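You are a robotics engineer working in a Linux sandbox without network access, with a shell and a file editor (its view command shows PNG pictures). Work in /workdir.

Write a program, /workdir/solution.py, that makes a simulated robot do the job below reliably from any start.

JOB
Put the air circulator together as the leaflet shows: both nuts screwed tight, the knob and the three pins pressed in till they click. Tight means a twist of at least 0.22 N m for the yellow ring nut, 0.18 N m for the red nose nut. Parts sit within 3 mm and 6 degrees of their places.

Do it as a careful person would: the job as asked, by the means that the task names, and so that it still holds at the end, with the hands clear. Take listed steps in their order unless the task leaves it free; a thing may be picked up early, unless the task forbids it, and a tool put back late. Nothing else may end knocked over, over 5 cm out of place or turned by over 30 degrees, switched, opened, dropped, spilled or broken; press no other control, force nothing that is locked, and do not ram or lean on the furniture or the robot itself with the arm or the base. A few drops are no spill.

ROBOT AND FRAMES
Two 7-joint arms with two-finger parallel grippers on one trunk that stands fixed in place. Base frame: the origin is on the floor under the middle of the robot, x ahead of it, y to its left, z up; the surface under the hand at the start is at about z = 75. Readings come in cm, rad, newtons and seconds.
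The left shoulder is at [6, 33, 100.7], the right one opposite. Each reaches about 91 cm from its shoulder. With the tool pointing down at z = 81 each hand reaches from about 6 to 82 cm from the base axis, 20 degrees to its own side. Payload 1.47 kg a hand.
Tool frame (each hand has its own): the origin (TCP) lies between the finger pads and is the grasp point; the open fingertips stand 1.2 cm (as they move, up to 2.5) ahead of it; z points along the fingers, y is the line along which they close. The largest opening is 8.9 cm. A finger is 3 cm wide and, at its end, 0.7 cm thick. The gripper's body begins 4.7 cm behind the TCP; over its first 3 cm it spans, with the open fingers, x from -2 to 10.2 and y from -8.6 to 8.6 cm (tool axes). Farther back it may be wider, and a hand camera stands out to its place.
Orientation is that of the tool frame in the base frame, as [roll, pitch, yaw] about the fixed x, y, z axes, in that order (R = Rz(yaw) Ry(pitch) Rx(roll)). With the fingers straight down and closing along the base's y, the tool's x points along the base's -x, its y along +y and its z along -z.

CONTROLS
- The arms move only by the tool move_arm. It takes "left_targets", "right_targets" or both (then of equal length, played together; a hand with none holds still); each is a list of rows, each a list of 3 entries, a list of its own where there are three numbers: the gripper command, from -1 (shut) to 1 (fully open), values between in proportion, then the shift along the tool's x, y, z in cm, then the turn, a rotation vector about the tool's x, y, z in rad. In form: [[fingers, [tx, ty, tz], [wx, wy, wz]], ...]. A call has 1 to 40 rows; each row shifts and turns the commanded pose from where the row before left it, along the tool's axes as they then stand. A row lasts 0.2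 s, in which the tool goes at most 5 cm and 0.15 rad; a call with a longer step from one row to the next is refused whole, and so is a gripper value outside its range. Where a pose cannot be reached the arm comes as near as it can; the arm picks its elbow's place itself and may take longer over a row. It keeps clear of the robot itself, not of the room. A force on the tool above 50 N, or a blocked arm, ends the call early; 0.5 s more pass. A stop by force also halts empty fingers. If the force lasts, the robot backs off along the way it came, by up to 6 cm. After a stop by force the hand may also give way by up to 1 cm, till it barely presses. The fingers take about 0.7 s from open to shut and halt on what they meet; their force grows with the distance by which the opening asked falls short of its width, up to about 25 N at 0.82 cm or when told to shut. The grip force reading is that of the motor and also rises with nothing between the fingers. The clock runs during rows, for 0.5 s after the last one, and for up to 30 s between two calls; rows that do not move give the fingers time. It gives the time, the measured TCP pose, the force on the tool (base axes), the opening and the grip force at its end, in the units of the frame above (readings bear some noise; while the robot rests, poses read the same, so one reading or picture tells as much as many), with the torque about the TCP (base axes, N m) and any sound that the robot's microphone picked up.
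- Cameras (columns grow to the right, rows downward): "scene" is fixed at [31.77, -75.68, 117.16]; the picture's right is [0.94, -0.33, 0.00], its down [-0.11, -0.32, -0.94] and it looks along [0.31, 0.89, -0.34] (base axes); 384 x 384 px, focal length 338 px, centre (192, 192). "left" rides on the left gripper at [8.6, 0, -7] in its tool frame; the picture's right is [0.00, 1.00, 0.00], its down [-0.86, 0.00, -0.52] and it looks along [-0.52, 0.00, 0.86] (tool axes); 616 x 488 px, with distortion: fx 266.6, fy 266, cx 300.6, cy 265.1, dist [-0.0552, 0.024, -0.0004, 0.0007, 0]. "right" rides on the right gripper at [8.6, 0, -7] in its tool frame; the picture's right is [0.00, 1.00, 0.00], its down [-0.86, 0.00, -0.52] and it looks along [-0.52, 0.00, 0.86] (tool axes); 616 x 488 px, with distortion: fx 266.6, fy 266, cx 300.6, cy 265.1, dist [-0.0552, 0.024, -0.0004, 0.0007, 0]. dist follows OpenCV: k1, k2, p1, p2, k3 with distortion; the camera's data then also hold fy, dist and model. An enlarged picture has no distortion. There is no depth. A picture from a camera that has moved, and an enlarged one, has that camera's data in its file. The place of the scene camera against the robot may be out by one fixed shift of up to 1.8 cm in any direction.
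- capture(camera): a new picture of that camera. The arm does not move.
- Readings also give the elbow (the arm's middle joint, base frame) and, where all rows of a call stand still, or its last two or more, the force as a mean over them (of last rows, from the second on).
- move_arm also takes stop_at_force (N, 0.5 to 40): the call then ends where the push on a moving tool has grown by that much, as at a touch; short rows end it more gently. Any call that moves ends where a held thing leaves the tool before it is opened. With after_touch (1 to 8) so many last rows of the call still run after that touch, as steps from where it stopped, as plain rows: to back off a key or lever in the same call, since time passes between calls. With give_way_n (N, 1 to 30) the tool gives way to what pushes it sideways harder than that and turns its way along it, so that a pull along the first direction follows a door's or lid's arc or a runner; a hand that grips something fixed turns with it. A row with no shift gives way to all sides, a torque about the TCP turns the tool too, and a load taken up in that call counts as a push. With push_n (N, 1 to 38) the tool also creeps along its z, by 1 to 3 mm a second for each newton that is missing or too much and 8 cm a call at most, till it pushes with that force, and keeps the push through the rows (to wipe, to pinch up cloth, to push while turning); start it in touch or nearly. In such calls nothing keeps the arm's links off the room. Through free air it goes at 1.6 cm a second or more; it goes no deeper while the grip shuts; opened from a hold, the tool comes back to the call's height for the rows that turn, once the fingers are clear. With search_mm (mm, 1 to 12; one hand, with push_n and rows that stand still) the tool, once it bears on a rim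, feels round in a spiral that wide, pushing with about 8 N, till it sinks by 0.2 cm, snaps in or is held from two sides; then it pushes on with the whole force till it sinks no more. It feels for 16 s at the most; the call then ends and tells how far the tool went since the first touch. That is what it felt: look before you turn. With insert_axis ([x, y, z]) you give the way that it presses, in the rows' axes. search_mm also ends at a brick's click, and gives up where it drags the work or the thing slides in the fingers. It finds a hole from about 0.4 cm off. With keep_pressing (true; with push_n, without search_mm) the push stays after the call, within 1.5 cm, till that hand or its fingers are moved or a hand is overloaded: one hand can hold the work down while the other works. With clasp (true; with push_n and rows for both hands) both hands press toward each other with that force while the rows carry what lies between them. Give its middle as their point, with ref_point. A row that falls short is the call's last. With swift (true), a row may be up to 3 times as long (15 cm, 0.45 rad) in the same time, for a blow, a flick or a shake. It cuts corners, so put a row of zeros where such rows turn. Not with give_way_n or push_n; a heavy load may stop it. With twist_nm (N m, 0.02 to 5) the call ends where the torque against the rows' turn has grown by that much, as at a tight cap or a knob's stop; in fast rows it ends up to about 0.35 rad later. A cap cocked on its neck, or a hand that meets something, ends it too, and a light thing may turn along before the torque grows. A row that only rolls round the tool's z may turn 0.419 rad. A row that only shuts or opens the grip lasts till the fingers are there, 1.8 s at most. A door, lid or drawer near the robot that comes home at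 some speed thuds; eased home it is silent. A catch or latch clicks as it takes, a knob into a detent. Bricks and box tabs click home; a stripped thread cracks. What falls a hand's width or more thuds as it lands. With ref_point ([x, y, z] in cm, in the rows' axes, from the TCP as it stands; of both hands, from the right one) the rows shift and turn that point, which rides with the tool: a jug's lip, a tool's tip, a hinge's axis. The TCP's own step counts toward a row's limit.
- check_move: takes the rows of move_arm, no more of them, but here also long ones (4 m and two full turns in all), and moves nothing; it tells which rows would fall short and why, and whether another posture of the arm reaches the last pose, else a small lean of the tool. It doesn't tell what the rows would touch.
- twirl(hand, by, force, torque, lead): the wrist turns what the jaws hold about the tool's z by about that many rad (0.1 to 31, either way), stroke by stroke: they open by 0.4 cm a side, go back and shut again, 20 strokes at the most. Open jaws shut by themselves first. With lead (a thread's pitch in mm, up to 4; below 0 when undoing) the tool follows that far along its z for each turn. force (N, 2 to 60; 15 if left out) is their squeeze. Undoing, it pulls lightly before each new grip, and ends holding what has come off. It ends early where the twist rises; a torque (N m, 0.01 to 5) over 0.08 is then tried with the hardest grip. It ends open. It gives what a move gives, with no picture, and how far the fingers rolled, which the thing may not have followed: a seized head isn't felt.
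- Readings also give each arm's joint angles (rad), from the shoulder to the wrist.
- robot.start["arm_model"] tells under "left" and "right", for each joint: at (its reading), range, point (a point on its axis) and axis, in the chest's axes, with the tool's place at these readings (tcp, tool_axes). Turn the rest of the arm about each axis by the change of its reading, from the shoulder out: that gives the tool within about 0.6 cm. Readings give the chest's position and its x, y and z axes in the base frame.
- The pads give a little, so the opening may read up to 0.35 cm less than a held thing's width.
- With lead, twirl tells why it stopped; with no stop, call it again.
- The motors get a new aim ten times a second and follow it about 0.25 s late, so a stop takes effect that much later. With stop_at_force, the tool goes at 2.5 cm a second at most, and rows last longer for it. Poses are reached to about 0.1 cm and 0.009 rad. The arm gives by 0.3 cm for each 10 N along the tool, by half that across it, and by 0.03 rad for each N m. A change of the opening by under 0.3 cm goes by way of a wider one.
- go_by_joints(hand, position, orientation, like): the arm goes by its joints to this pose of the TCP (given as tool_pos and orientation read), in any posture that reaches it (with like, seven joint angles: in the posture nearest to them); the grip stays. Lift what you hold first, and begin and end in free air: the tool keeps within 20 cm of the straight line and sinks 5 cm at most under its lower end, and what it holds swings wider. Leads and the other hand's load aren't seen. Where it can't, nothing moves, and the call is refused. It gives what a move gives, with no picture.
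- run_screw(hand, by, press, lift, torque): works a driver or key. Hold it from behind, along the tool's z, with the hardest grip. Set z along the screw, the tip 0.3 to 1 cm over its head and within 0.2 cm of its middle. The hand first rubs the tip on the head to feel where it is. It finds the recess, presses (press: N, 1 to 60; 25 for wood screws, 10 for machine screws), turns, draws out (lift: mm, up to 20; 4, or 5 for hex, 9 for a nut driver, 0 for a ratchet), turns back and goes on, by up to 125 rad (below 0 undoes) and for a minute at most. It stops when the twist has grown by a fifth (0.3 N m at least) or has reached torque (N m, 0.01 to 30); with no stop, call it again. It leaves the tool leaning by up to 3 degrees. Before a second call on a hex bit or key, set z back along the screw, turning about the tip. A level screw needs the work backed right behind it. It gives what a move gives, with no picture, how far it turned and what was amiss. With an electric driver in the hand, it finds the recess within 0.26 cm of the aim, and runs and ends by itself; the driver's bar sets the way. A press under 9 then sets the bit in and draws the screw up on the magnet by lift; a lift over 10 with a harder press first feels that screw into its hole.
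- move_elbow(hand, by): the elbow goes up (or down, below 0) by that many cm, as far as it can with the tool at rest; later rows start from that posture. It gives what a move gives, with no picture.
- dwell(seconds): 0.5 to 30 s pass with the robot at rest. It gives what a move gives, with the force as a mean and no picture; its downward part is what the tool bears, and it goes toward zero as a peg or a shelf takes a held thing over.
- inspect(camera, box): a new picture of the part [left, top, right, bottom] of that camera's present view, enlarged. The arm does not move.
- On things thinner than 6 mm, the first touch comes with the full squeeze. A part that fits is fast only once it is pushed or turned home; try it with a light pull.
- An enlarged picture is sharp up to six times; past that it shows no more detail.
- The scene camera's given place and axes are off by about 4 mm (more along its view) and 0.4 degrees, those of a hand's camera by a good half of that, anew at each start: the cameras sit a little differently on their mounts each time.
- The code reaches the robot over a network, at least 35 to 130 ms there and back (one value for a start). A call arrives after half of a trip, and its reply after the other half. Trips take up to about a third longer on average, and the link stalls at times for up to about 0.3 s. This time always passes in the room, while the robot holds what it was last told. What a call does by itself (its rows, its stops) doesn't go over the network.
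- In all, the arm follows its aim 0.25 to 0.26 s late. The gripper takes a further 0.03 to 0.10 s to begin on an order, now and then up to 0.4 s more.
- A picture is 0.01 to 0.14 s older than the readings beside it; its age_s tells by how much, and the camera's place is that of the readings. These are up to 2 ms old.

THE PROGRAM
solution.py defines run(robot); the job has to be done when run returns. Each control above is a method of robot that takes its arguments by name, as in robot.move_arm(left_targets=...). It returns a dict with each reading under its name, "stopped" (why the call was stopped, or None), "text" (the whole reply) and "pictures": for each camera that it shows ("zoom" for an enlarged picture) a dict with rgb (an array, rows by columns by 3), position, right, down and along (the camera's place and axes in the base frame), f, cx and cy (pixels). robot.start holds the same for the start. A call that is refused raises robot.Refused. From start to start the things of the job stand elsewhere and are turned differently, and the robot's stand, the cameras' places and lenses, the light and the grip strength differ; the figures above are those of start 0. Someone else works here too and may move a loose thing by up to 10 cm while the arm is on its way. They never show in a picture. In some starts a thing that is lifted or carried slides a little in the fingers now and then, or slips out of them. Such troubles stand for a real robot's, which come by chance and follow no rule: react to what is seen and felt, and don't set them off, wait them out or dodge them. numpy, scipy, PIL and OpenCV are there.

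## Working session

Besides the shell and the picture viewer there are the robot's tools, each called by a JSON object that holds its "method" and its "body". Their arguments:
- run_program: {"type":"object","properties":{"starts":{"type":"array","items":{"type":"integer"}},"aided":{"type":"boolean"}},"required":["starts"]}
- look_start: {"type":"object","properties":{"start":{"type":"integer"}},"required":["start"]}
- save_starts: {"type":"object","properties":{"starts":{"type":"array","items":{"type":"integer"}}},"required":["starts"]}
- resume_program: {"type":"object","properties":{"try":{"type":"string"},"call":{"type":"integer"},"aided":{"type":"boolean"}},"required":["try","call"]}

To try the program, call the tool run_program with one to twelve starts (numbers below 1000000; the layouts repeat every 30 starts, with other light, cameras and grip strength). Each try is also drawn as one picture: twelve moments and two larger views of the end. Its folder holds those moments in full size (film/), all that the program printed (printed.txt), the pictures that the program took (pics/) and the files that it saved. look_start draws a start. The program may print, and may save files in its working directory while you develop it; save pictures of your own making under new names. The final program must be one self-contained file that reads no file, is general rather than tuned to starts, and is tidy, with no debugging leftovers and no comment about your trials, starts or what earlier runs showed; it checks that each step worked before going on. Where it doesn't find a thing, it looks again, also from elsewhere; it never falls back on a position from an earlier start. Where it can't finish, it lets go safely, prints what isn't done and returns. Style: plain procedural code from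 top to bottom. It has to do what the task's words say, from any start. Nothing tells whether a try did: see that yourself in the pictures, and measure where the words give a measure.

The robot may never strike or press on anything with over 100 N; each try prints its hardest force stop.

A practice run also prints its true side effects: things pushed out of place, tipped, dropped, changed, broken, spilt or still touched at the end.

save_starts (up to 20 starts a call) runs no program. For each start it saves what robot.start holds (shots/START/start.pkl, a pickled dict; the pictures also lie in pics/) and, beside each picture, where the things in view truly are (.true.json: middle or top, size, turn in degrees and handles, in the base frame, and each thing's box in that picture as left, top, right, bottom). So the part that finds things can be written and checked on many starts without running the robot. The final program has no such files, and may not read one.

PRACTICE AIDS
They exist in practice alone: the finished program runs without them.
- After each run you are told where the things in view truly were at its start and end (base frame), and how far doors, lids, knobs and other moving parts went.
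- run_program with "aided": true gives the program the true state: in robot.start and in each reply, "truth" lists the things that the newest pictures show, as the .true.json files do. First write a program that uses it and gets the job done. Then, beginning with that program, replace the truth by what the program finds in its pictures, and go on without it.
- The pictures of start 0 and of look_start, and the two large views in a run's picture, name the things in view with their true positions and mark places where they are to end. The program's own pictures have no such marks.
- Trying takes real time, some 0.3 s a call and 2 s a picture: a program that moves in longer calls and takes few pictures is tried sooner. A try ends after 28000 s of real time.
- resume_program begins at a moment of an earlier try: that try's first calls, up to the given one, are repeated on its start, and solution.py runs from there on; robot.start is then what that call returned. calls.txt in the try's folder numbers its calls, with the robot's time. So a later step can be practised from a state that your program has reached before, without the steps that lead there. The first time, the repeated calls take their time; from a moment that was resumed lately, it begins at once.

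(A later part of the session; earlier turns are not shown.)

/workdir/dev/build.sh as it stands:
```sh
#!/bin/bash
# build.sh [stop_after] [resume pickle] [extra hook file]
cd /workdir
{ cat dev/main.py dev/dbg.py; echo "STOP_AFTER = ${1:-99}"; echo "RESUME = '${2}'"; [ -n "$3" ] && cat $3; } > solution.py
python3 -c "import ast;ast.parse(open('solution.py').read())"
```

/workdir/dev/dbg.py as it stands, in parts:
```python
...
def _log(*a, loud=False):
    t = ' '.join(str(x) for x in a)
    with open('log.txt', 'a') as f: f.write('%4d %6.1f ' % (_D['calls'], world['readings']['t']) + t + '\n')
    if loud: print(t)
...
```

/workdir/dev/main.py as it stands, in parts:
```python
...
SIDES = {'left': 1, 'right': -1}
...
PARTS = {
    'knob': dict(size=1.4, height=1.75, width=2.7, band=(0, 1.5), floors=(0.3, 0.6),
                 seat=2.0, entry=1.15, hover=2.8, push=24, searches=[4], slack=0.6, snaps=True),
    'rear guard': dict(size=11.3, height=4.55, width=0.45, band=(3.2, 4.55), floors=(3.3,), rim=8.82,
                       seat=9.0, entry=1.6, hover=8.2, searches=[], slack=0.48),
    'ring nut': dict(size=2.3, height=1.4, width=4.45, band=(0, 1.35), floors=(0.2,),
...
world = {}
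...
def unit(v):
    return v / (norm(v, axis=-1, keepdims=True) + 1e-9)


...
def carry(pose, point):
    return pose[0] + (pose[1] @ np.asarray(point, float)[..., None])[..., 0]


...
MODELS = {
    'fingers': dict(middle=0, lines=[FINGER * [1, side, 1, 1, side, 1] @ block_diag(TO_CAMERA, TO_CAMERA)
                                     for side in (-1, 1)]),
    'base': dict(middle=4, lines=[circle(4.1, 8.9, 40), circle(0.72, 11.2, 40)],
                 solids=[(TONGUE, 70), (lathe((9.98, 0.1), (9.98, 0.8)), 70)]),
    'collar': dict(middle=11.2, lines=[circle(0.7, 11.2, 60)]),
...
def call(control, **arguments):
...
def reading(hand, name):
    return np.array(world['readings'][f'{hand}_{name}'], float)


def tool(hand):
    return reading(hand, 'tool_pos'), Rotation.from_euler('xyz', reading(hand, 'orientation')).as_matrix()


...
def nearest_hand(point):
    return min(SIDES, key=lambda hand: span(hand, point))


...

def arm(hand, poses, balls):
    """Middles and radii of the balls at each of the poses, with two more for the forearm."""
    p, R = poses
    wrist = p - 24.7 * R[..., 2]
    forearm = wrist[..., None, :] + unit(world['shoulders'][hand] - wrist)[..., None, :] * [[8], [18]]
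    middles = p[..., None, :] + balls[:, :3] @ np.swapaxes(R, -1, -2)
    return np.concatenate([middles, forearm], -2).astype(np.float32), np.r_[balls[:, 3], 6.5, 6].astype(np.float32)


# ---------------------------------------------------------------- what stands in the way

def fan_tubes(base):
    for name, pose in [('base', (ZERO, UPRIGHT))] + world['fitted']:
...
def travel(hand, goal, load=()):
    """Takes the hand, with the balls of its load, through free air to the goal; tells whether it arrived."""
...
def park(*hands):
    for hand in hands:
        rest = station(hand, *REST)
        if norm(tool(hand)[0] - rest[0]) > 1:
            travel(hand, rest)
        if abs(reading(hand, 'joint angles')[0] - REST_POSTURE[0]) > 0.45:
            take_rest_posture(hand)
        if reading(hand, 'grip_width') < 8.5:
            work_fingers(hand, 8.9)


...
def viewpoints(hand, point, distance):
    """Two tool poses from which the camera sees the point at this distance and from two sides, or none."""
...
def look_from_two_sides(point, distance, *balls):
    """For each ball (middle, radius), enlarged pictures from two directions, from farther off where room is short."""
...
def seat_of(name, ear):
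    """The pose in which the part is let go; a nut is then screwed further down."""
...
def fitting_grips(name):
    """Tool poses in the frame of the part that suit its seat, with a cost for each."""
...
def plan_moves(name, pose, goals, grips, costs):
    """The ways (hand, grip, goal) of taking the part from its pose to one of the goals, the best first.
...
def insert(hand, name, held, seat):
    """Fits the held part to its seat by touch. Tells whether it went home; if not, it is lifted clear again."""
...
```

```bash
cd /workdir; cp dev/main.py dev/main_037.py; python3 - <<'E'
s=open('dev/main.py').read()
old=s[s.index('def arm(hand, poses, balls):'):s.index('# ---------------------------------------------------------------- what stands in the way')]
new='''def arm(hand, poses, balls):
    """Middles and radii of the balls at each of the poses, and of more for the forearm with its elbow in and out."""
    p, R = poses
    wrist = (p - 24.7 * R[..., 2])[..., None, :]
    back = world['shoulders'][hand] - wrist
    straight = wrist + unit(back) * [[8], [18]]
    swung_out = wrist + (back / 2 + [0, 12 * SIDES[hand], 3]) * [[0.3], [0.55], [0.8]]
    middles = np.concatenate([p[..., None, :] + balls[:, :3] @ np.swapaxes(R, -1, -2), straight, swung_out], -2)
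    return middles.astype(np.float32), np.r_[balls[:, 3], 6.5, 6, 7, 7, 7].astype(np.float32)


'''
s=s.replace(old,new)
old="""        if norm(tool(hand)[0] - rest[0]) > 1:
            travel(hand, rest)
"""
new="""        if norm(tool(hand)[0] - rest[0]) > 1:
            if reading(hand, 'elbow')[2] < world['shoulders'][hand][2] + 5:
                call('move_elbow', hand=hand, by=10)
            travel(hand, rest)
"""
assert old in s
s=s.replace(old,new)
open('dev/main.py','w').write(s)
E
awk 'length>120' dev/main.py
cat > dev/cmp_arm.py <<'E'
import sys; sys.path.insert(0,'/workdir/dev')
import numpy as np, pickle, glob, re, time
import main as new, main_037 as old
np.set_printoptions(precision=1,suppress=True)
def setw(m,w):
    m.world.clear(); m.world.update(pickle.loads(w))
for run in sys.argv[1:]:
    out=run+':'
    for f in sorted(glob.glob('/workdir/runs/%s/world_*.pkl'%run),key=lambda f:int(f.split('_')[-1][:-4]))[:8]:
        w=open(f,'rb').read(); res=[]
        for m in (old,new):
            setw(m,w); name,ear=m.world['to do'][0]
            cand=[p for n,p in m.world['loose'] if n==name]
            if not cand: break
            m.world['loose']=[(n,p) for n,p in m.world['loose'] if p is not cand[0]]; m.world['tried']=[]
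            pose=(cand[0],m.UPRIGHT); seat=m.seat_of(name,ear)
            pl=m.plan_moves(name,pose,[seat],*m.fitting_grips(name))
            mid=cand[0]+m.MODELS[name]['middle']*m.UP
            v=m.viewpoints(m.nearest_hand(mid),mid,19+.9*m.PARTS[name]['size'])
            pt=m.carry(m.world['base'],(0,0,13)); v2=m.viewpoints(m.nearest_hand(pt),pt,23)
            res.append((pl[0] if pl else None,v,v2,len(pl)))
        if len(res)<2: continue
        a,b=res
        same=(a[0] is None)==(b[0] is None) and (a[0] is None or a[0][0]==b[0][0] and np.allclose(a[0][1][0],b[0][1][0]) and np.allclose(a[0][2][1],b[0][2][1]))
        sv=lambda x,y: len(x)==len(y) and all(np.allclose(p[0],q[0]) for p,q in zip(x,y))
        out+=' %s[%s%s%s]'%(name[:3],'=' if same else 'P(%d>%d)'%(a[3],b[3]),'=' if sv(a[1],b[1]) else 'V%d'%len(b[1]),'=' if sv(a[2],b[2]) else 'F%d'%len(b[2]))
    print(out,flush=True)
E
(python3 dev/cmp_arm.py $(cd runs; ls -d 036_*) > /tmp/c1.txt 2>&1 &  python3 dev/cmp_arm.py $(cd runs; ls -d 037_* 035_*) > /tmp/c2.txt 2>&1; wait); cat /tmp/c1.txt /tmp/c2.txt
```

```text
036_start100: kno[===] rea[===] rin[P(352>352)==] imp[===] nos[===] fro[===] pin[===] pin[===]
036_start76: kno[===] rea[===] rin[===] imp[===] nos[===] fro[===] pin[===] pin[===]
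036_start79: kno[===] rea[===] rin[===] imp[===] nos[===] fro[===] pin[===] pin[===]
036_start91: kno[===] rea[===] rin[===] imp[===] nos[===] fro[===] pin[===] pin[===]
036_start92: kno[===] rea[===] rin[===] imp[===] nos[===] fro[===] pin[===] pin[===]
036_start93: kno[===] rea[===] rin[===] imp[===] nos[===] fro[===] pin[===] pin[===]
036_start94: kno[===] rea[===] rin[P(232>232)==] imp[===] nos[===] fro[===] pin[===] pin[===]
036_start95: kno[===] rea[===] rin[===] imp[===] nos[===] fro[===] pin[===] pin[===]
036_start98: kno[===] rea[===] rin[===] imp[===] nos[===] fro[===] pin[===] pin[===]
036_start99: kno[===] rea[===] rin[===] imp[===] nos[===] fro[===] pin[===] pin[===]
035_start74: kno[===] rea[===] rin[===] imp[===] nos[===] fro[===] pin[===] pin[===]
035_start76: kno[===] rea[===] rin[===] imp[===] nos[===] fro[===] pin[===] pin[===]
035_start77: kno[===] rea[===] rin[===] imp[===] nos[===] fro[===] pin[===] pin[===]
035_start78: kno[===] rea[===] rin[=V2=] imp[===] nos[===] fro[===] pin[===] pin[===]
035_start79: kno[===] rea[===] rin[===] imp[===] nos[===] fro[===] pin[===] pin[===]
035_start90: kno[===] rea[===] rin[===] imp[===] nos[===] fro[===] pin[===] pin[===]
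035_start91: kno[===] rea[===] rin[===] imp[===] nos[===] fro[===] pin[===] pin[===]
035_start92: kno[===] rea[===] rin[===] imp[===] nos[===] fro[===] pin[===] pin[===]
035_start93: kno[===] rea[===] rin[===] imp[===] nos[===] fro[===] pin[===] pin[===]
035_start96: kno[===] rea[===] rin[===] imp[===] nos[===] fro[===] pin[===] pin[===]
035_start97: kno[===] rea[===] rin[===] imp[===] nos[===] fro[===] pin[===] pin[===]
035_start99: kno[===] rea[===] rin[===] imp[===] nos[===] fro[===] pin[===] pin[===]
037_start101: kno[===] rea[===] rin[===] imp[===] nos[===] fro[===] pin[===] pin[===]
037_start102: kno[===] rea[===] rin[===] imp[===] nos[===] fro[===] pin[===] pin[===]
037_start103: kno[===] rea[===] rin[===] imp[===] nos[===] fro[===] pin[===] pin[===]
037_start76: kno[===] rea[===] rin[===] imp[===] nos[===] fro[===] pin[===] pin[===]
037_start94: kno[===] rea[===] rin[P(231>231)==] imp[===] nos[===] fro[===] pin[===] pin[===]
037_start95: kno[===] rea[===] rin[===] imp[===] nos[===] fro[===] pin[===] pin[===]
```

```bash
cd /workdir; cat > dev/hook_far.py <<'E'

_START = int(os.getcwd().split('start')[-1])
_get = get_bearings
def get_bearings():
    _get()
    world['loose'] = []
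    park(*SIDES)
    b = world['base'][0]
    pts = [(90.8, 12.8)] * 5 if _START == 76 else [(b[0] + x, b[1] + y) for x, y in ((20, 28), (22, 10), (14, 36), (24, 33), (8, 42), (-5, 43))]
    for x, y in pts:
        v = look_from_two_sides(np.array([x, y, 77.7]), 19.7, (np.array([x, y, 77.7]), 3.5))
        _log('VIEWS', x, y, len(v[0]), loud=True)
        park(*SIDES)
    return False
E
dev/build.sh 99 '' dev/hook_far.py
```

```text
(no output)
```

{"method": "run_program", "body": {"starts": [76,106,96], "aided": true}}

```text
start 76: the program ran to its end; ended at 143 s after 52 calls; force stops 0; side effects: none; picture: runs/039_start76/film.png
truly, at the start (base frame, cm): air circulator base middle [64.0, -8.2, 83.6], turned -90.0 degrees; white rear guard middle [71.7, 21.8, 78.2], turned -90.0 degrees; blue impeller middle [55.1, 10.7, 77.4], turned -90.0 degrees; black front guard middle [69.7, -47.1, 78.6], turned 180.0 degrees; grey speed knob middle [44.4, -48.1, 76.8], turned 61.0 degrees; yellow ring nut middle [56.8, 24.3, 76.6], turned -75.0 degrees; red nose nut middle [50.1, -47.6, 76.9], turned 69.0 degrees; orange push pin middle [45.4, -37.5, 77.2], turned 89.0 degrees; orange push pin middle [46.9, -25.2, 77.2], turned 92.0 degrees; orange push pin middle [61.6, -23.6, 77.2], turned -57.0 degrees; green work board middle [63.4, -8.2, 76.0], turned -90.0 degrees
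truly, at the end (base frame, cm): air circulator base middle [64.0, -8.2, 83.6], turned -90.0 degrees; white rear guard middle [71.7, 21.8, 78.2], turned -90.0 degrees; blue impeller middle [55.1, 10.7, 77.4], turned -90.0 degrees; black front guard middle [69.7, -47.1, 78.6], turned 180.0 degrees; grey speed knob middle [44.4, -48.1, 76.8], turned 61.0 degrees; yellow ring nut middle [56.8, 24.3, 76.6], turned -75.0 degrees; red nose nut middle [50.1, -47.6, 76.9], turned 69.0 degrees; orange push pin middle [45.4, -37.5, 77.2], turned 89.0 degrees; orange push pin middle [46.9, -25.2, 77.2], turned 92.0 degrees; orange push pin middle [61.6, -23.6, 77.2], turned -57.0 degrees; base tier left snap bead middle [47.8, 58.9, 96.7], slid to 0.0 (shut 0.0, open 0.4); base tier left side panel middle [47.7, 58.9, 87.2], turned to 90.0 degrees (shut 0.0, open 90.0); base tier left door middle [60.5, 38.9, 87.1], turned to 0.0 degrees (shut 0.0, open 150.0); base tier front snap bead middle [71.4, 39.3, 96.7], slid to 0.0 (shut 0.0, open 0.4); base tier door frame middle [71.4, 39.1, 84.6], turned to 90.0 degrees (shut 0.0, open 90.0)
truly, parts that move: base tier left side panel turns from 0 (shut) to 90 (open) degrees: 90 at the start, 90 to 90 on the way, 90 at the end; base tier left door turns from 0 (shut) to 150 (open) degrees: 0 at the start, 0 to 0 on the way, 0 at the end; base tier front snap bead slides from 0 (shut) to 4 (open) mm: 0 at the start, 0 to 0 on the way, 0 at the end; base tier door frame turns from 0 (shut) to 90 (open) degrees: 90 at the start, 90 to 90 on the way, 90 at the end; base tier right door turns from 0 (shut) to 150 (open) degrees: 0 at the start, 0 to 0 on the way, 0 at the end; base tier left snap bead slides from 0 (shut) to 4 (open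) mm: 0 at the start, 0 to 0 on the way, 0 at the end
VIEWS 90.8 12.8 2
VIEWS 90.8 12.8 2
VIEWS 90.8 12.8 2
VIEWS 90.8 12.8 2
VIEWS 90.8 12.8 2
Not fitted: knob, rear guard, ring nut, impeller, nose nut, front guard, pin, pin, pin

start 106: the program ran to its end; ended at 167 s after 61 calls; force stops 0; side effects: none; picture: runs/039_start106/film.png
truly, at the start (base frame, cm): air circulator base middle [64.0, -8.2, 83.6], turned -90.0 degrees; white rear guard middle [71.7, 21.8, 78.2], turned -90.0 degrees; blue impeller middle [55.1, 10.7, 77.4], turned -90.0 degrees; black front guard middle [69.7, -47.1, 78.6], turned 180.0 degrees; grey speed knob middle [44.4, -48.1, 76.8], turned 61.0 degrees; yellow ring nut middle [56.8, 24.3, 76.6], turned -75.0 degrees; red nose nut middle [50.1, -47.6, 76.9], turned 69.0 degrees; orange push pin middle [45.4, -37.5, 77.2], turned 89.0 degrees; orange push pin middle [46.9, -25.2, 77.2], turned 92.0 degrees; orange push pin middle [61.6, -23.6, 77.2], turned -57.0 degrees; green work board middle [63.4, -8.2, 76.0], turned -90.0 degrees
truly, at the end (base frame, cm): air circulator base middle [64.0, -8.2, 83.6], turned -90.0 degrees; white rear guard middle [71.7, 21.8, 78.2], turned -90.0 degrees; blue impeller middle [55.1, 10.7, 77.4], turned -90.0 degrees; black front guard middle [69.7, -47.1, 78.6], turned 180.0 degrees; grey speed knob middle [44.4, -48.1, 76.8], turned 61.0 degrees; yellow ring nut middle [56.8, 24.3, 76.6], turned -75.0 degrees; red nose nut middle [50.1, -47.6, 76.9], turned 69.0 degrees; orange push pin middle [45.4, -37.5, 77.2], turned 89.0 degrees; orange push pin middle [46.9, -25.2, 77.2], turned 92.0 degrees; orange push pin middle [61.6, -23.6, 77.2], turned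 -57.0 degrees; base tier left snap bead middle [47.8, 58.9, 96.7], slid to 0.0 (shut 0.0, open 0.4); base tier left side panel middle [47.7, 58.9, 87.2], turned to 90.0 degrees (shut 0.0, open 90.0); base tier left door middle [60.5, 38.9, 87.1], turned to 0.0 degrees (shut 0.0, open 150.0); base tier front snap bead middle [71.4, 39.3, 96.7], slid to 0.0 (shut 0.0, open 0.4); base tier door frame middle [71.4, 39.1, 84.6], turned to 90.0 degrees (shut 0.0, open 90.0)
truly, parts that move: base tier left side panel turns from 0 (shut) to 90 (open) degrees: 90 at the start, 90 to 90 on the way, 90 at the end; base tier left door turns from 0 (shut) to 150 (open) degrees: 0 at the start, 0 to 0 on the way, 0 at the end; base tier front snap bead slides from 0 (shut) to 4 (open) mm: 0 at the start, 0 to 0 on the way, 0 at the end; base tier door frame turns from 0 (shut) to 90 (open) degrees: 90 at the start, 90 to 90 on the way, 90 at the end; base tier right door turns from 0 (shut) to 150 (open) degrees: 0 at the start, 0 to 0 on the way, 0 at the end; base tier left snap bead slides from 0 (shut) to 4 (open) mm: 0 at the start, 0 to 0 on the way, 0 at the end; base tier right side panel turns from 0 (shut) to 90 (open) degrees: 90 at the start, 90 to 90 on the way, 90 at the end
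VIEWS 86.28010954619982 19.797258586060707 2
VIEWS 88.28010954619982 1.7972585860607069 2
VIEWS 80.28010954619982 27.797258586060707 2
VIEWS 90.28010954619982 24.797258586060707 2
VIEWS 74.28010954619982 33.79725858606071 2
VIEWS 61.280109546199824 34.79725858606071 2
Not fitted: knob, rear guard, ring nut, impeller, nose nut, front guard, pin, pin, pin

start 96: the program ran to its end; ended at 149 s after 55 calls; force stops 0; side effects: none; picture: runs/039_start96/film.png
truly, at the start (base frame, cm): air circulator base middle [64.6, 1.0, 83.6], turned -90.0 degrees; white rear guard middle [72.5, 31.0, 78.2], turned -90.0 degrees; blue impeller middle [52.0, 20.1, 77.4], turned 89.0 degrees; black front guard middle [78.6, -36.9, 78.6], turned -117.0 degrees; grey speed knob middle [48.7, 7.0, 76.8], turned 16.0 degrees; yellow ring nut middle [54.6, 33.4, 76.6], turned -177.0 degrees; red nose nut middle [47.1, -10.6, 76.9], turned -106.0 degrees; orange push pin middle [58.9, -43.5, 76.3], turned -141.0 degrees; orange push pin middle [49.4, -17.7, 77.2], turned -43.0 degrees; orange push pin middle [52.0, -41.7, 77.2], turned 171.0 degrees; base tier left door middle [58.6, 48.7, 87.1], turned to 0.0 degrees (shut 0.0, open 150.0); green work board middle [64.0, 1.0, 76.0], turned -90.0 degrees; base tier front snap bead middle [69.5, 48.9, 96.7], slid to 0.0 (shut 0.0, open 0.4); base tier door frame middle [69.5, 48.7, 84.6], turned to 90.0 degrees (shut 0.0, open 90.0)
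truly, at the end (base frame, cm): air circulator base middle [64.6, 1.0, 83.6], turned -90.0 degrees; white rear guard middle [72.5, 31.0, 78.2], turned -90.0 degrees; blue impeller middle [52.0, 20.1, 77.4], turned 89.0 degrees; black front guard middle [78.6, -36.9, 78.6], turned -117.0 degrees; grey speed knob middle [48.7, 7.0, 76.8], turned 16.0 degrees; yellow ring nut middle [54.6, 33.4, 76.6], turned -177.0 degrees; red nose nut middle [47.1, -10.6, 76.9], turned -106.0 degrees; orange push pin middle [58.9, -43.5, 76.3], turned -141.0 degrees; orange push pin middle [49.4, -17.7, 77.2], turned -43.0 degrees; orange push pin middle [52.0, -41.7, 77.2], turned 171.0 degrees; base tier left snap bead middle [46.2, 68.8, 96.7], slid to 0.0 (shut 0.0, open 0.4); base tier left door middle [58.6, 48.7, 87.1], turned to 0.0 degrees (shut 0.0, open 150.0); base tier left side panel middle [46.0, 68.8, 87.2], turned to 90.0 degrees (shut 0.0, open 90.0); base tier front snap bead middle [69.5, 48.9, 96.7], slid to 0.0 (shut 0.0, open 0.4); base tier door frame middle [69.5, 48.7, 84.6], turned to 90.0 degrees (shut 0.0, open 90.0)
truly, parts that move: base tier left door turns from 0 (shut) to 150 (open) degrees: 0 at the start, 0 to 0 on the way, 0 at the end; base tier front snap bead slides from 0 (shut) to 4 (open) mm: 0 at the start, 0 to 0 on the way, 0 at the end; base tier door frame turns from 0 (shut) to 90 (open) degrees: 90 at the start, 90 to 90 on the way, 90 at the end; base tier left side panel turns from 0 (shut) to 90 (open) degrees: 90 at the start, 90 to 90 on the way, 90 at the end; base tier right door turns from 0 (shut) to 150 (open) degrees: 0 at the start, 0 to 0 on the way, 0 at the end; base tier left snap bead slides from 0 (shut) to 4 (open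) mm: 0 at the start, 0 to 0 on the way, 0 at the end; base tier right side panel turns from 0 (shut) to 90 (open) degrees: 90 at the start, 90 to 90 on the way, 90 at the end
VIEWS 86.95218888079302 28.97684504919789 2
VIEWS 88.95218888079302 10.976845049197893 2
VIEWS 80.95218888079302 36.97684504919789 2
VIEWS 90.95218888079302 33.97684504919789 2
VIEWS 74.95218888079302 42.97684504919789 2
VIEWS 61.95218888079302 43.97684504919789 2
Not fitted: knob, rear guard, ring nut, impeller, nose nut, front guard, pin, pin, pin
```

```bash
cd /workdir; grep -c -E "blocked|leant|hardest press" runs/039*/log.txt; for r in runs/039*; do echo $r; python3 dev/fk.py $(basename $r) | tail -n +2 | head; dev/lg $(basename $r) 19 100 | grep -E "move_|go_by|REFUSED" | cut -c1-170; done; grep -c move_elbow runs/039*/calls.txt
```

```text
runs/039_start106/log.txt:0
runs/039_start76/log.txt:0
runs/039_start96/log.txt:0
runs/039_start106
58 move_ dist 12.2 [53. 27. 84.] elbow [ 16.  34. 129.] wrist [ 34.  22. 101.] tcp [53. 27. 84.]
 19 38.3 move_ r 18 [36.03 -42.17 108.04] F [0.1 -0.1 -0.2] w 8.88 J-2.6,1.5,2.3,2.6,-0.5,1.1,-0.5 
 20 43.5 go_by r 0 [36. -41.97 107.97] F [0.3 0.6 0.] w 8.88 J-0.1,-1.0,-0.5,2.7,0.3,1.0,-1.1 
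 21 48.5 move_ l 22 [81.2 22.08 87.62] F [0.8 -0.3 0.1] w 8.88 J0.5,0.9,-0.5,1.2,0.8,0.8,-0.7 
 23 53.1 move_ l 19 [77.71 14.13 82.47] F [0. 0.6 -0.1] w 8.88 J1.2,1.6,-1.3,1.4,0.7,0.4,1.0 
 25 54.8 move_ l 0 [77.74 14.18 82.37] F [0. -0.1 -0.1] w 8.88 J1.1,1.2,-1.0,1.5,-0.4,0.4,1.7 
 26 60.7 move_ l 26 [36.03 42.12 107.94] F [-0.5 0.8 -0.2] w 8.88 J2.2,0.8,-3.1,2.6,0.9,1.4,-1.7 
 27 65.4 go_by l 0 [35.99 41.96 108.04] F [0.4 0.5 -0.7] w 8.88 J-0.1,-1.0,-0.5,2.7,0.3,1.0,-1.1 
 28 71.3 move_ l 23 [78.77 5.6 82.49] F [-1.2 0. -0.3] w 8.88 J3.0,-1.2,-2.2,1.4,0.7,-0.6,-1.4 
 30 73.2 move_ l 6 [79.45 5.26 85.89] F [0.2 0.3 0.1] w 8.88 J3.1,-1.4,-1.8,1.1,1.0,-0.8,-2.1 left SHORT: row 2 (row 2: joint 1 at its end (1 is at the shoulder); short b
 31 74.2 move_ l 6 [79.44 5.28 85.89] F [1.5 0.4 -0.7] w 8.88 J3.1,-1.5,-1.6,1.1,1.0,-0.8,-2.2 left SHORT: row 2 (row 2: joint 1 at its end (1 is at the shoulder); short 
 32 79.5 move_ l 24 [36.05 42.27 108.08] F [0.6 -0.7 0.4] w 8.88 J1.5,-1.6,-0.6,2.3,2.1,-1.5,-2.9 
 33 83.1 go_by l 0 [35.97 42.05 107.96] F [-0.5 -0.7 -0.3] w 8.88 J-0.1,-1.0,-0.5,2.7,0.3,1.0,-1.1 
 34 88.7 move_ l 25 [81.12 4.03 86.18] F [0.6 0. -0.2] w 8.88 J0.6,1.0,-0.3,1.1,0.4,0.5,-0.2 
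 36 94.1 move_ l 24 [36.06 41.98 107.97] F [0.6 -0.5 0.1] w 8.88 J-0.1,-1.0,-0.5,2.7,0.3,1.0,-1.1 
 37 99.6 move_ l 25 [71.76 23.84 83.6] F [0.3 -0.3 -0.1] w 8.88 J-2.0,-0.9,2.1,2.0,-0.1,-0.1,1.1 
 39 101.8 move_ l 8 [76.46 25.9 88.16] F [0.7 0.8 -0.1] w 8.88 J-2.7,-0.8,2.7,1.3,0.2,0.8,0.5 
 41 107.0 move_ l 23 [35.85 41.84 108.03] F [0. 0.7 0.1] w 8.88 J-2.8,1.3,2.4,2.7,-0.2,1.0,-0.7 
 42 112.2 go_by l 0 [35.99 42.01 107.96] F [-0.1 0.4 -1.] w 8.88 J-0.1,-1.0,-0.5,2.7,0.3,1.0,-1.1 
 43 117.7 move_ l 24 [84.67 25.3 87.41] F [0.6 0.3 0.3] w 8.88 J0.3,1.0,-0.3,1.0,0.3,0.7,-0.2 
 45 121.1 move_ l 14 [80.8 20.65 82.46] F [0.3 -1.6 0.1] w 8.88 J1.0,1.3,-1.0,1.6,0.4,-0.0,0.9 
 47 123.6 move_ l 0 [80.88 20.62 82.43] F [0.4 0.4 -0.8] w 8.88 J0.5,0.9,-0.4,1.4,-1.5,0.4,2.2 
 48 129.0 move_ l 24 [35.98 42.1 108.12] F [0.7 -0.3 0.] w 8.88 J0.5,-1.4,-0.8,2.6,-0.4,1.1,-0.6 
 49 130.5 go_by l 0 [36.03 42.05 107.95] F [0.6 0.5 -0.7] w 8.88 J-0.1,-1.0,-0.5,2.7,0.3,1.0,-1.1 
 50 137.4 move_ l 31 [72.32 28.28 87.39] F [0.9 0.2 0.1] w 8.88 J0.1,0.7,0.2,1.3,-0.6,1.1,1.8 
 52 141.1 move_ l 15 [65.71 28.73 82.38] F [0.4 -0.9 -0.2] w 8.88 J0.3,0.5,-0.0,2.1,-2.0,0.7,2.6 
 54 147.1 move_ l 27 [35.9 42.02 107.94] F [-0.7 0.1 -0.4] w 8.88 J0.5,-1.5,-0.8,2.6,-0.5,1.1,-0.5 
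 55 148.7 go_by l 0 [36. 41.98 108.04] F [-0.6 -0.7 -0.1] w 8.88 J-0.1,-1.0,-0.5,2.7,0.3,1.0,-1.1 
 56 155.9 move_ l 33 [59.35 27.74 86.39] F [0. 0.2 1.3] w 8.88 J-0.4,0.5,0.9,1.9,-1.1,1.3,2.2 
 58 159.5 move_ l 15 [52.47 29.69 82.29] F [-0.1 -0.7 -0.6] w 8.88 J-0.5,0.2,0.9,2.6,-2.1,1.0,2.6 
 60 165.5 move_ l 27 [35.97 41.88 108.11] F [-0.5 -0.1 -0.3] w 8.88 J0.5,-1.5,-0.8,2.6,-0.5,1.1,-0.5 
 61 167.1 go_by l 0 [36.02 42.01 107.99] F [-0.3 0.8 -0.1] w 8.88 J-0.1,-1.0,-0.5,2.7,0.3,1.0,-1.1 
runs/039_start76
49 move_ dist 11.8 [ 72.  28. 100.] elbow [ 34.  30. 109.] wrist [ 69.  28. 102.] tcp [85. 22. 83.]
 19 37.6 move_ r 18 [35.99 -42.16 108.26] F [-0.7 -0.4 -0.1] w 8.89 J-2.6,1.5,2.3,2.6,-0.5,1.1,-0.4 
 20 42.9 go_by r 0 [36.02 -42.05 108.] F [0.8 0.7 -0.2] w 8.89 J-0.1,-1.0,-0.5,2.7,0.3,1.0,-1.1 
 21 48.2 move_ l 23 [85.49 17.6 86.65] F [0.3 0.4 1.5] w 8.91 J0.4,1.2,-0.7,0.8,1.2,0.9,-1.1 
 23 52.6 move_ l 19 [80.8 10.07 82.77] F [0.5 -0.9 0.] w 8.91 J1.2,1.6,-1.2,1.3,1.1,0.2,0.4 
 25 54.8 move_ l 0 [80.8 10.1 82.7] F [-0.1 0. 0.7] w 8.91 J1.0,1.2,-0.9,1.4,-0.4,0.1,1.5 
 26 60.5 move_ l 24 [35.8 41.89 108.04] F [0.6 0.2 -0.3] w 8.91 J0.7,-1.7,-0.8,2.6,-0.7,1.2,-0.3 
 27 62.3 go_by l 0 [35.98 42. 108.] F [0.3 0.9 -0.1] w 8.91 J-0.1,-1.0,-0.5,2.7,0.3,1.0,-1.1 
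 28 67.9 move_ l 24 [80.88 9.94 82.76] F [-1. -0.2 0.4] w 8.91 J-2.1,-1.4,2.1,1.4,0.4,0.1,0.8 
 30 71.8 move_ l 16 [84.47 16.12 86.65] F [0. 0.3 0.1] w 8.91 J-2.9,-1.0,3.0,1.1,0.5,0.5,-0.6 
 32 77.1 move_ l 23 [36.08 42.15 107.83] F [0.5 -0.7 -0.2] w 8.91 J-2.8,1.3,2.4,2.7,-0.2,1.0,-0.8 
 33 82.0 go_by l 0 [36.03 42.02 107.99] F [0.4 1.2 1.1] w 8.91 J-0.1,-1.0,-0.5,2.7,0.3,1.0,-1.1 
 34 88.3 move_ l 24 [80.75 10.1 82.47] F [0.4 0.2 0.1] w 8.91 J-2.1,-1.4,2.1,1.4,0.4,0.1,0.8 
 36 92.3 move_ l 16 [84.5 15.95 86.78] F [0. -0.2 0.5] w 8.91 J-2.9,-1.0,3.0,1.1,0.5,0.5,-0.6 
 38 98.2 move_ l 23 [36.15 41.98 107.9] F [0.4 0.3 -0.2] w 8.91 J-2.8,1.3,2.4,2.7,-0.2,1.0,-0.7 
 39 103.6 go_by l 0 [36.01 42.02 108.] F [-0.1 -1. -0.2] w 8.91 J-0.1,-1.0,-0.5,2.7,0.3,1.0,-1.1 
 40 108.8 move_ l 23 [84.37 16.19 86.36] F [-0.5 0.4 -0.9] w 8.91 J0.4,1.0,-0.4,1.1,0.8,0.6,-0.8 
 42 112.7 move_ l 16 [80.88 10.1 82.76] F [-0.1 -0.8 0.7] w 8.91 J1.1,1.5,-1.1,1.4,0.8,0.1,0.6 
 44 115.1 move_ l 0 [80.95 10.12 82.74] F [-0.3 0.5 0.4] w 8.91 J0.8,1.1,-0.7,1.3,-1.1,0.2,1.9 
 45 120.5 move_ l 24 [36.03 42. 108.32] F [-0.3 -0.6 -1.1] w 8.91 J0.7,-1.6,-0.8,2.6,-0.6,1.2,-0.3 
 46 122.3 go_by l 0 [36.02 42.02 107.96] F [-0.1 0. -1.3] w 8.91 J-0.1,-1.0,-0.5,2.7,0.3,1.0,-1.1 
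 47 127.8 move_ l 24 [80.86 10.14 82.68] F [-0.5 -0.8 -1.3] w 8.91 J-2.1,-1.4,2.1,1.4,0.4,0.1,0.8 
 49 132.3 move_ l 19 [85.51 17.74 86.54] F [0.9 0.6 0.1] w 8.91 J-3.0,-1.1,3.0,0.9,0.6,0.8,-1.0 
 51 137.5 move_ l 23 [36.03 41.86 108.12] F [-0.5 -0.5 0.] w 8.91 J-2.8,1.3,2.4,2.7,-0.2,1.0,-0.7 
 52 142.6 go_by l 0 [36. 42.02 108.07] F [0.3 -0.7 -1.1] w 8.91 J-0.1,-1.0,-0.5,2.7,0.3,1.0,-1.1 
runs/039_start96
20 move_ dist 2.1 [73. 38. 97.] elbow [ 30.  30. 118.] wrist [ 63.  36. 106.] tcp [80. 35. 86.]
29 move_ dist 5.6 [ 51.  34. 100.] elbow [ 34.  41. 108.] wrist [64. 29. 94.] tcp [78. 12. 81.]
33 move_ dist 4.4 [74. 35. 97.] elbow [ 29.  30. 120.] wrist [ 62.  33. 110.] tcp [76. 36. 89.]
35 move_ dist 8.2 [73. 31. 87.] elbow [ 25.  21. 121.] wrist [49. 30. 96.] tcp [73. 31. 87.]
39 move_ dist 8.8 [ 75.  33. 103.] elbow [ 33.  30. 112.] wrist [ 68.  32. 107.] tcp [84. 34. 87.]
41 move_ dist 10.4 [74. 29. 83.] elbow [ 31.  22. 112.] wrist [55. 24. 87.] tcp [79. 30. 80.]
45 move_ dist 0.3 [71. 39. 89.] elbow [ 25.  33. 124.] wrist [ 57.  33. 110.] tcp [71. 39. 89.]
47 move_ dist 3.8 [65. 35. 81.] elbow [ 24.  27. 124.] wrist [49. 27. 99.] tcp [65. 35. 81.]
51 move_ dist 6.6 [58. 32. 84.] elbow [ 24.  35. 124.] wrist [ 52.  24. 107.] tcp [58. 32. 84.]
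53 move_ dist 0.7 [53. 38. 84.] elbow [ 14.  34. 129.] wrist [ 36.  33. 102.] tcp [53. 38. 84.]
 19 37.1 move_ l 19 [35.92 42.05 107.87] F [-0.4 0.5 -0.5] w 8.87 J-0.1,-1.0,-0.5,2.7,0.3,1.0,-1.2 
 20 41.7 move_ l 20 [80.8 32.53 87.2] F [-0.3 0.4 0.2] w 8.87 J0.2,0.8,-0.4,1.4,1.0,0.7,-1.2 
 22 47.4 move_ l 24 [78.81 22.17 82.92] F [0.3 0.5 -0.7] w 8.87 J1.2,1.6,-1.4,1.5,0.8,0.5,0.9 
 24 49.3 move_ l 0 [78.81 22.18 83.01] F [0.8 0.5 0.4] w 8.87 J1.0,1.2,-1.0,1.5,-0.2,0.3,1.6 
 25 55.3 move_ l 27 [36.1 41.86 108.1] F [0.4 0.5 -0.5] w 8.87 J2.2,0.8,-3.1,2.6,0.9,1.4,-1.7 
 26 59.3 go_by l 0 [35.98 41.99 107.98] F [-0.6 0.1 -0.6] w 8.87 J-0.1,-1.0,-0.5,2.7,0.3,1.0,-1.1 
 27 64.9 move_ l 24 [81.43 6.96 86.01] F [-0.1 -1.3 -0.5] w 8.87 J0.3,1.1,0.3,0.9,-1.1,1.0,1.5 
 29 69.5 move_ l 19 [79.67 16.06 83.14] F [0.2 -1. 0.2] w 8.87 J-0.4,1.2,0.8,1.3,-2.5,-0.0,1.6 
 31 74.7 move_ l 22 [36.01 42.05 107.85] F [0.2 -0.8 -0.1] w 8.87 J-2.7,0.6,2.2,2.2,-2.8,-1.0,1.9 
 32 83.7 go_by l 0 [36.01 41.98 107.98] F [0.7 -0.7 -1.] w 8.87 J-0.1,-1.0,-0.5,2.7,0.3,1.0,-1.1 
 33 88.4 move_ l 20 [76.99 35.65 88.65] F [-0.6 -0.5 0.6] w 8.87 J0.2,0.7,-0.3,1.4,0.1,0.8,0.2 
 35 90.7 move_ l 8 [71.64 34.01 84.69] F [0.7 -0.3 -0.4] w 8.87 J0.7,0.7,-0.7,2.1,0.0,-0.4,0.6 
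 37 95.8 move_ l 20 [35.91 41.8 107.92] F [-0.3 -0.1 1.1] w 8.87 J0.6,-1.6,-0.8,2.6,-0.6,1.2,-0.4 
 38 97.8 go_by l 0 [36.02 42.01 108.] F [0.6 1.2 -0.3] w 8.87 J-0.1,-1.0,-0.5,2.7,0.3,1.0,-1.1 
 39 102.7 move_ l 21 [85.36 33.93 88.18] F [0.2 0.2 0.8] w 8.87 J0.2,1.0,-0.4,1.0,0.4,0.8,-0.2 
 41 105.6 move_ l 10 [80.47 31.19 83.13] F [0. 0.5 -0.4] w 8.87 J0.5,1.0,-0.4,1.7,0.6,-0.4,0.0 
 43 111.3 move_ l 21 [36.04 42.03 107.86] F [0.4 0.8 1.1] w 8.87 J-2.5,1.6,2.3,2.6,-0.7,1.2,-0.3 
 44 116.2 go_by l 0 [35.97 41.97 108.] F [-0.1 0. 1.] w 8.87 J-0.1,-1.0,-0.5,2.7,0.3,1.0,-1.1 
 45 121.9 move_ l 25 [71.54 38.52 88.07] F [-0.4 0.2 -0.7] w 8.87 J-0.0,0.5,0.0,1.7,-0.6,0.7,1.3 
 47 124.7 move_ l 10 [66.42 36.71 83.22] F [-0.5 -0.3 0.2] w 8.87 J0.4,0.5,-0.3,2.1,-1.9,0.6,2.6 
 49 130.5 move_ l 25 [36.04 42.13 107.92] F [0.2 0.1 0.3] w 8.87 J0.6,-1.5,-0.8,2.6,-0.5,1.1,-0.5 
 50 132.2 go_by l 0 [36.06 41.97 107.95] F [-0.4 1. -0.8] w 8.87 J-0.1,-1.0,-0.5,2.7,0.3,1.0,-1.1 
 51 139.0 move_ l 31 [61.02 36.74 87.24] F [-0.3 -0.3 -0.4] w 8.87 J-0.3,0.5,0.6,1.9,-0.9,1.2,2.1 
 53 143.5 move_ l 19 [52.39 39.44 83.08] F [0.3 -0.5 -0.8] w 8.87 J-0.5,0.1,0.5,2.6,-2.5,0.7,2.8 
 55 149.0 move_ l 24 [35.95 42.02 107.96] F [1.1 -1.4 -0.7] w 8.87 J-0.4,-0.3,-0.4,2.2,-2.4,-1.2,1.4 
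runs/039_start106/calls.txt:2
runs/039_start76/calls.txt:2
runs/039_start96/calls.txt:1
```

```bash
cd /workdir; python3 - <<'E'
import ast,collections
src=open('dev/main.py').read(); t=ast.parse(src)
loads=collections.Counter(n.id for n in ast.walk(t) if isinstance(n,ast.Name) and isinstance(n.ctx,ast.Load))
top=[]
for n in t.body:
    if isinstance(n,ast.FunctionDef): top.append(n.name)
    elif isinstance(n,ast.Assign): top+=[x.id for x in n.targets if isinstance(x,ast.Name)]
    elif isinstance(n,(ast.Import,ast.ImportFrom)): top+=[(a.asname or a.name) for a in n.names]
print('unused top:',[x for x in top if not loads[x]])
for f in t.body:
    if isinstance(f,ast.FunctionDef):
        st={n.id for n in ast.walk(f) if isinstance(n,ast.Name) and isinstance(n.ctx,ast.Store)}|{a.arg for a in f.args.args}
        ld={n.id for n in ast.walk(f) if isinstance(n,ast.Name) and isinstance(n.ctx,ast.Load)}
        u=st-ld-{'_'}
        if u: print(f.name,u)
E
grep -n -i -E "truth|open\(|pickle|debug|start [0-9]|trial|TODO" dev/main.py; grep -n "print" dev/main.py; awk 'length>120' dev/main.py; cp dev/main.py dev/main_040.py; cp dev/main.py solution.py; md5sum solution.py
```

```text
unused top: ['run']
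1530:        print('Not fitted:', ', '.join(name for name, _ in world['to do']))
1532:        print('The air circulator is assembled.')
484e1e649709c482216a364815de7a2f  solution.py
```

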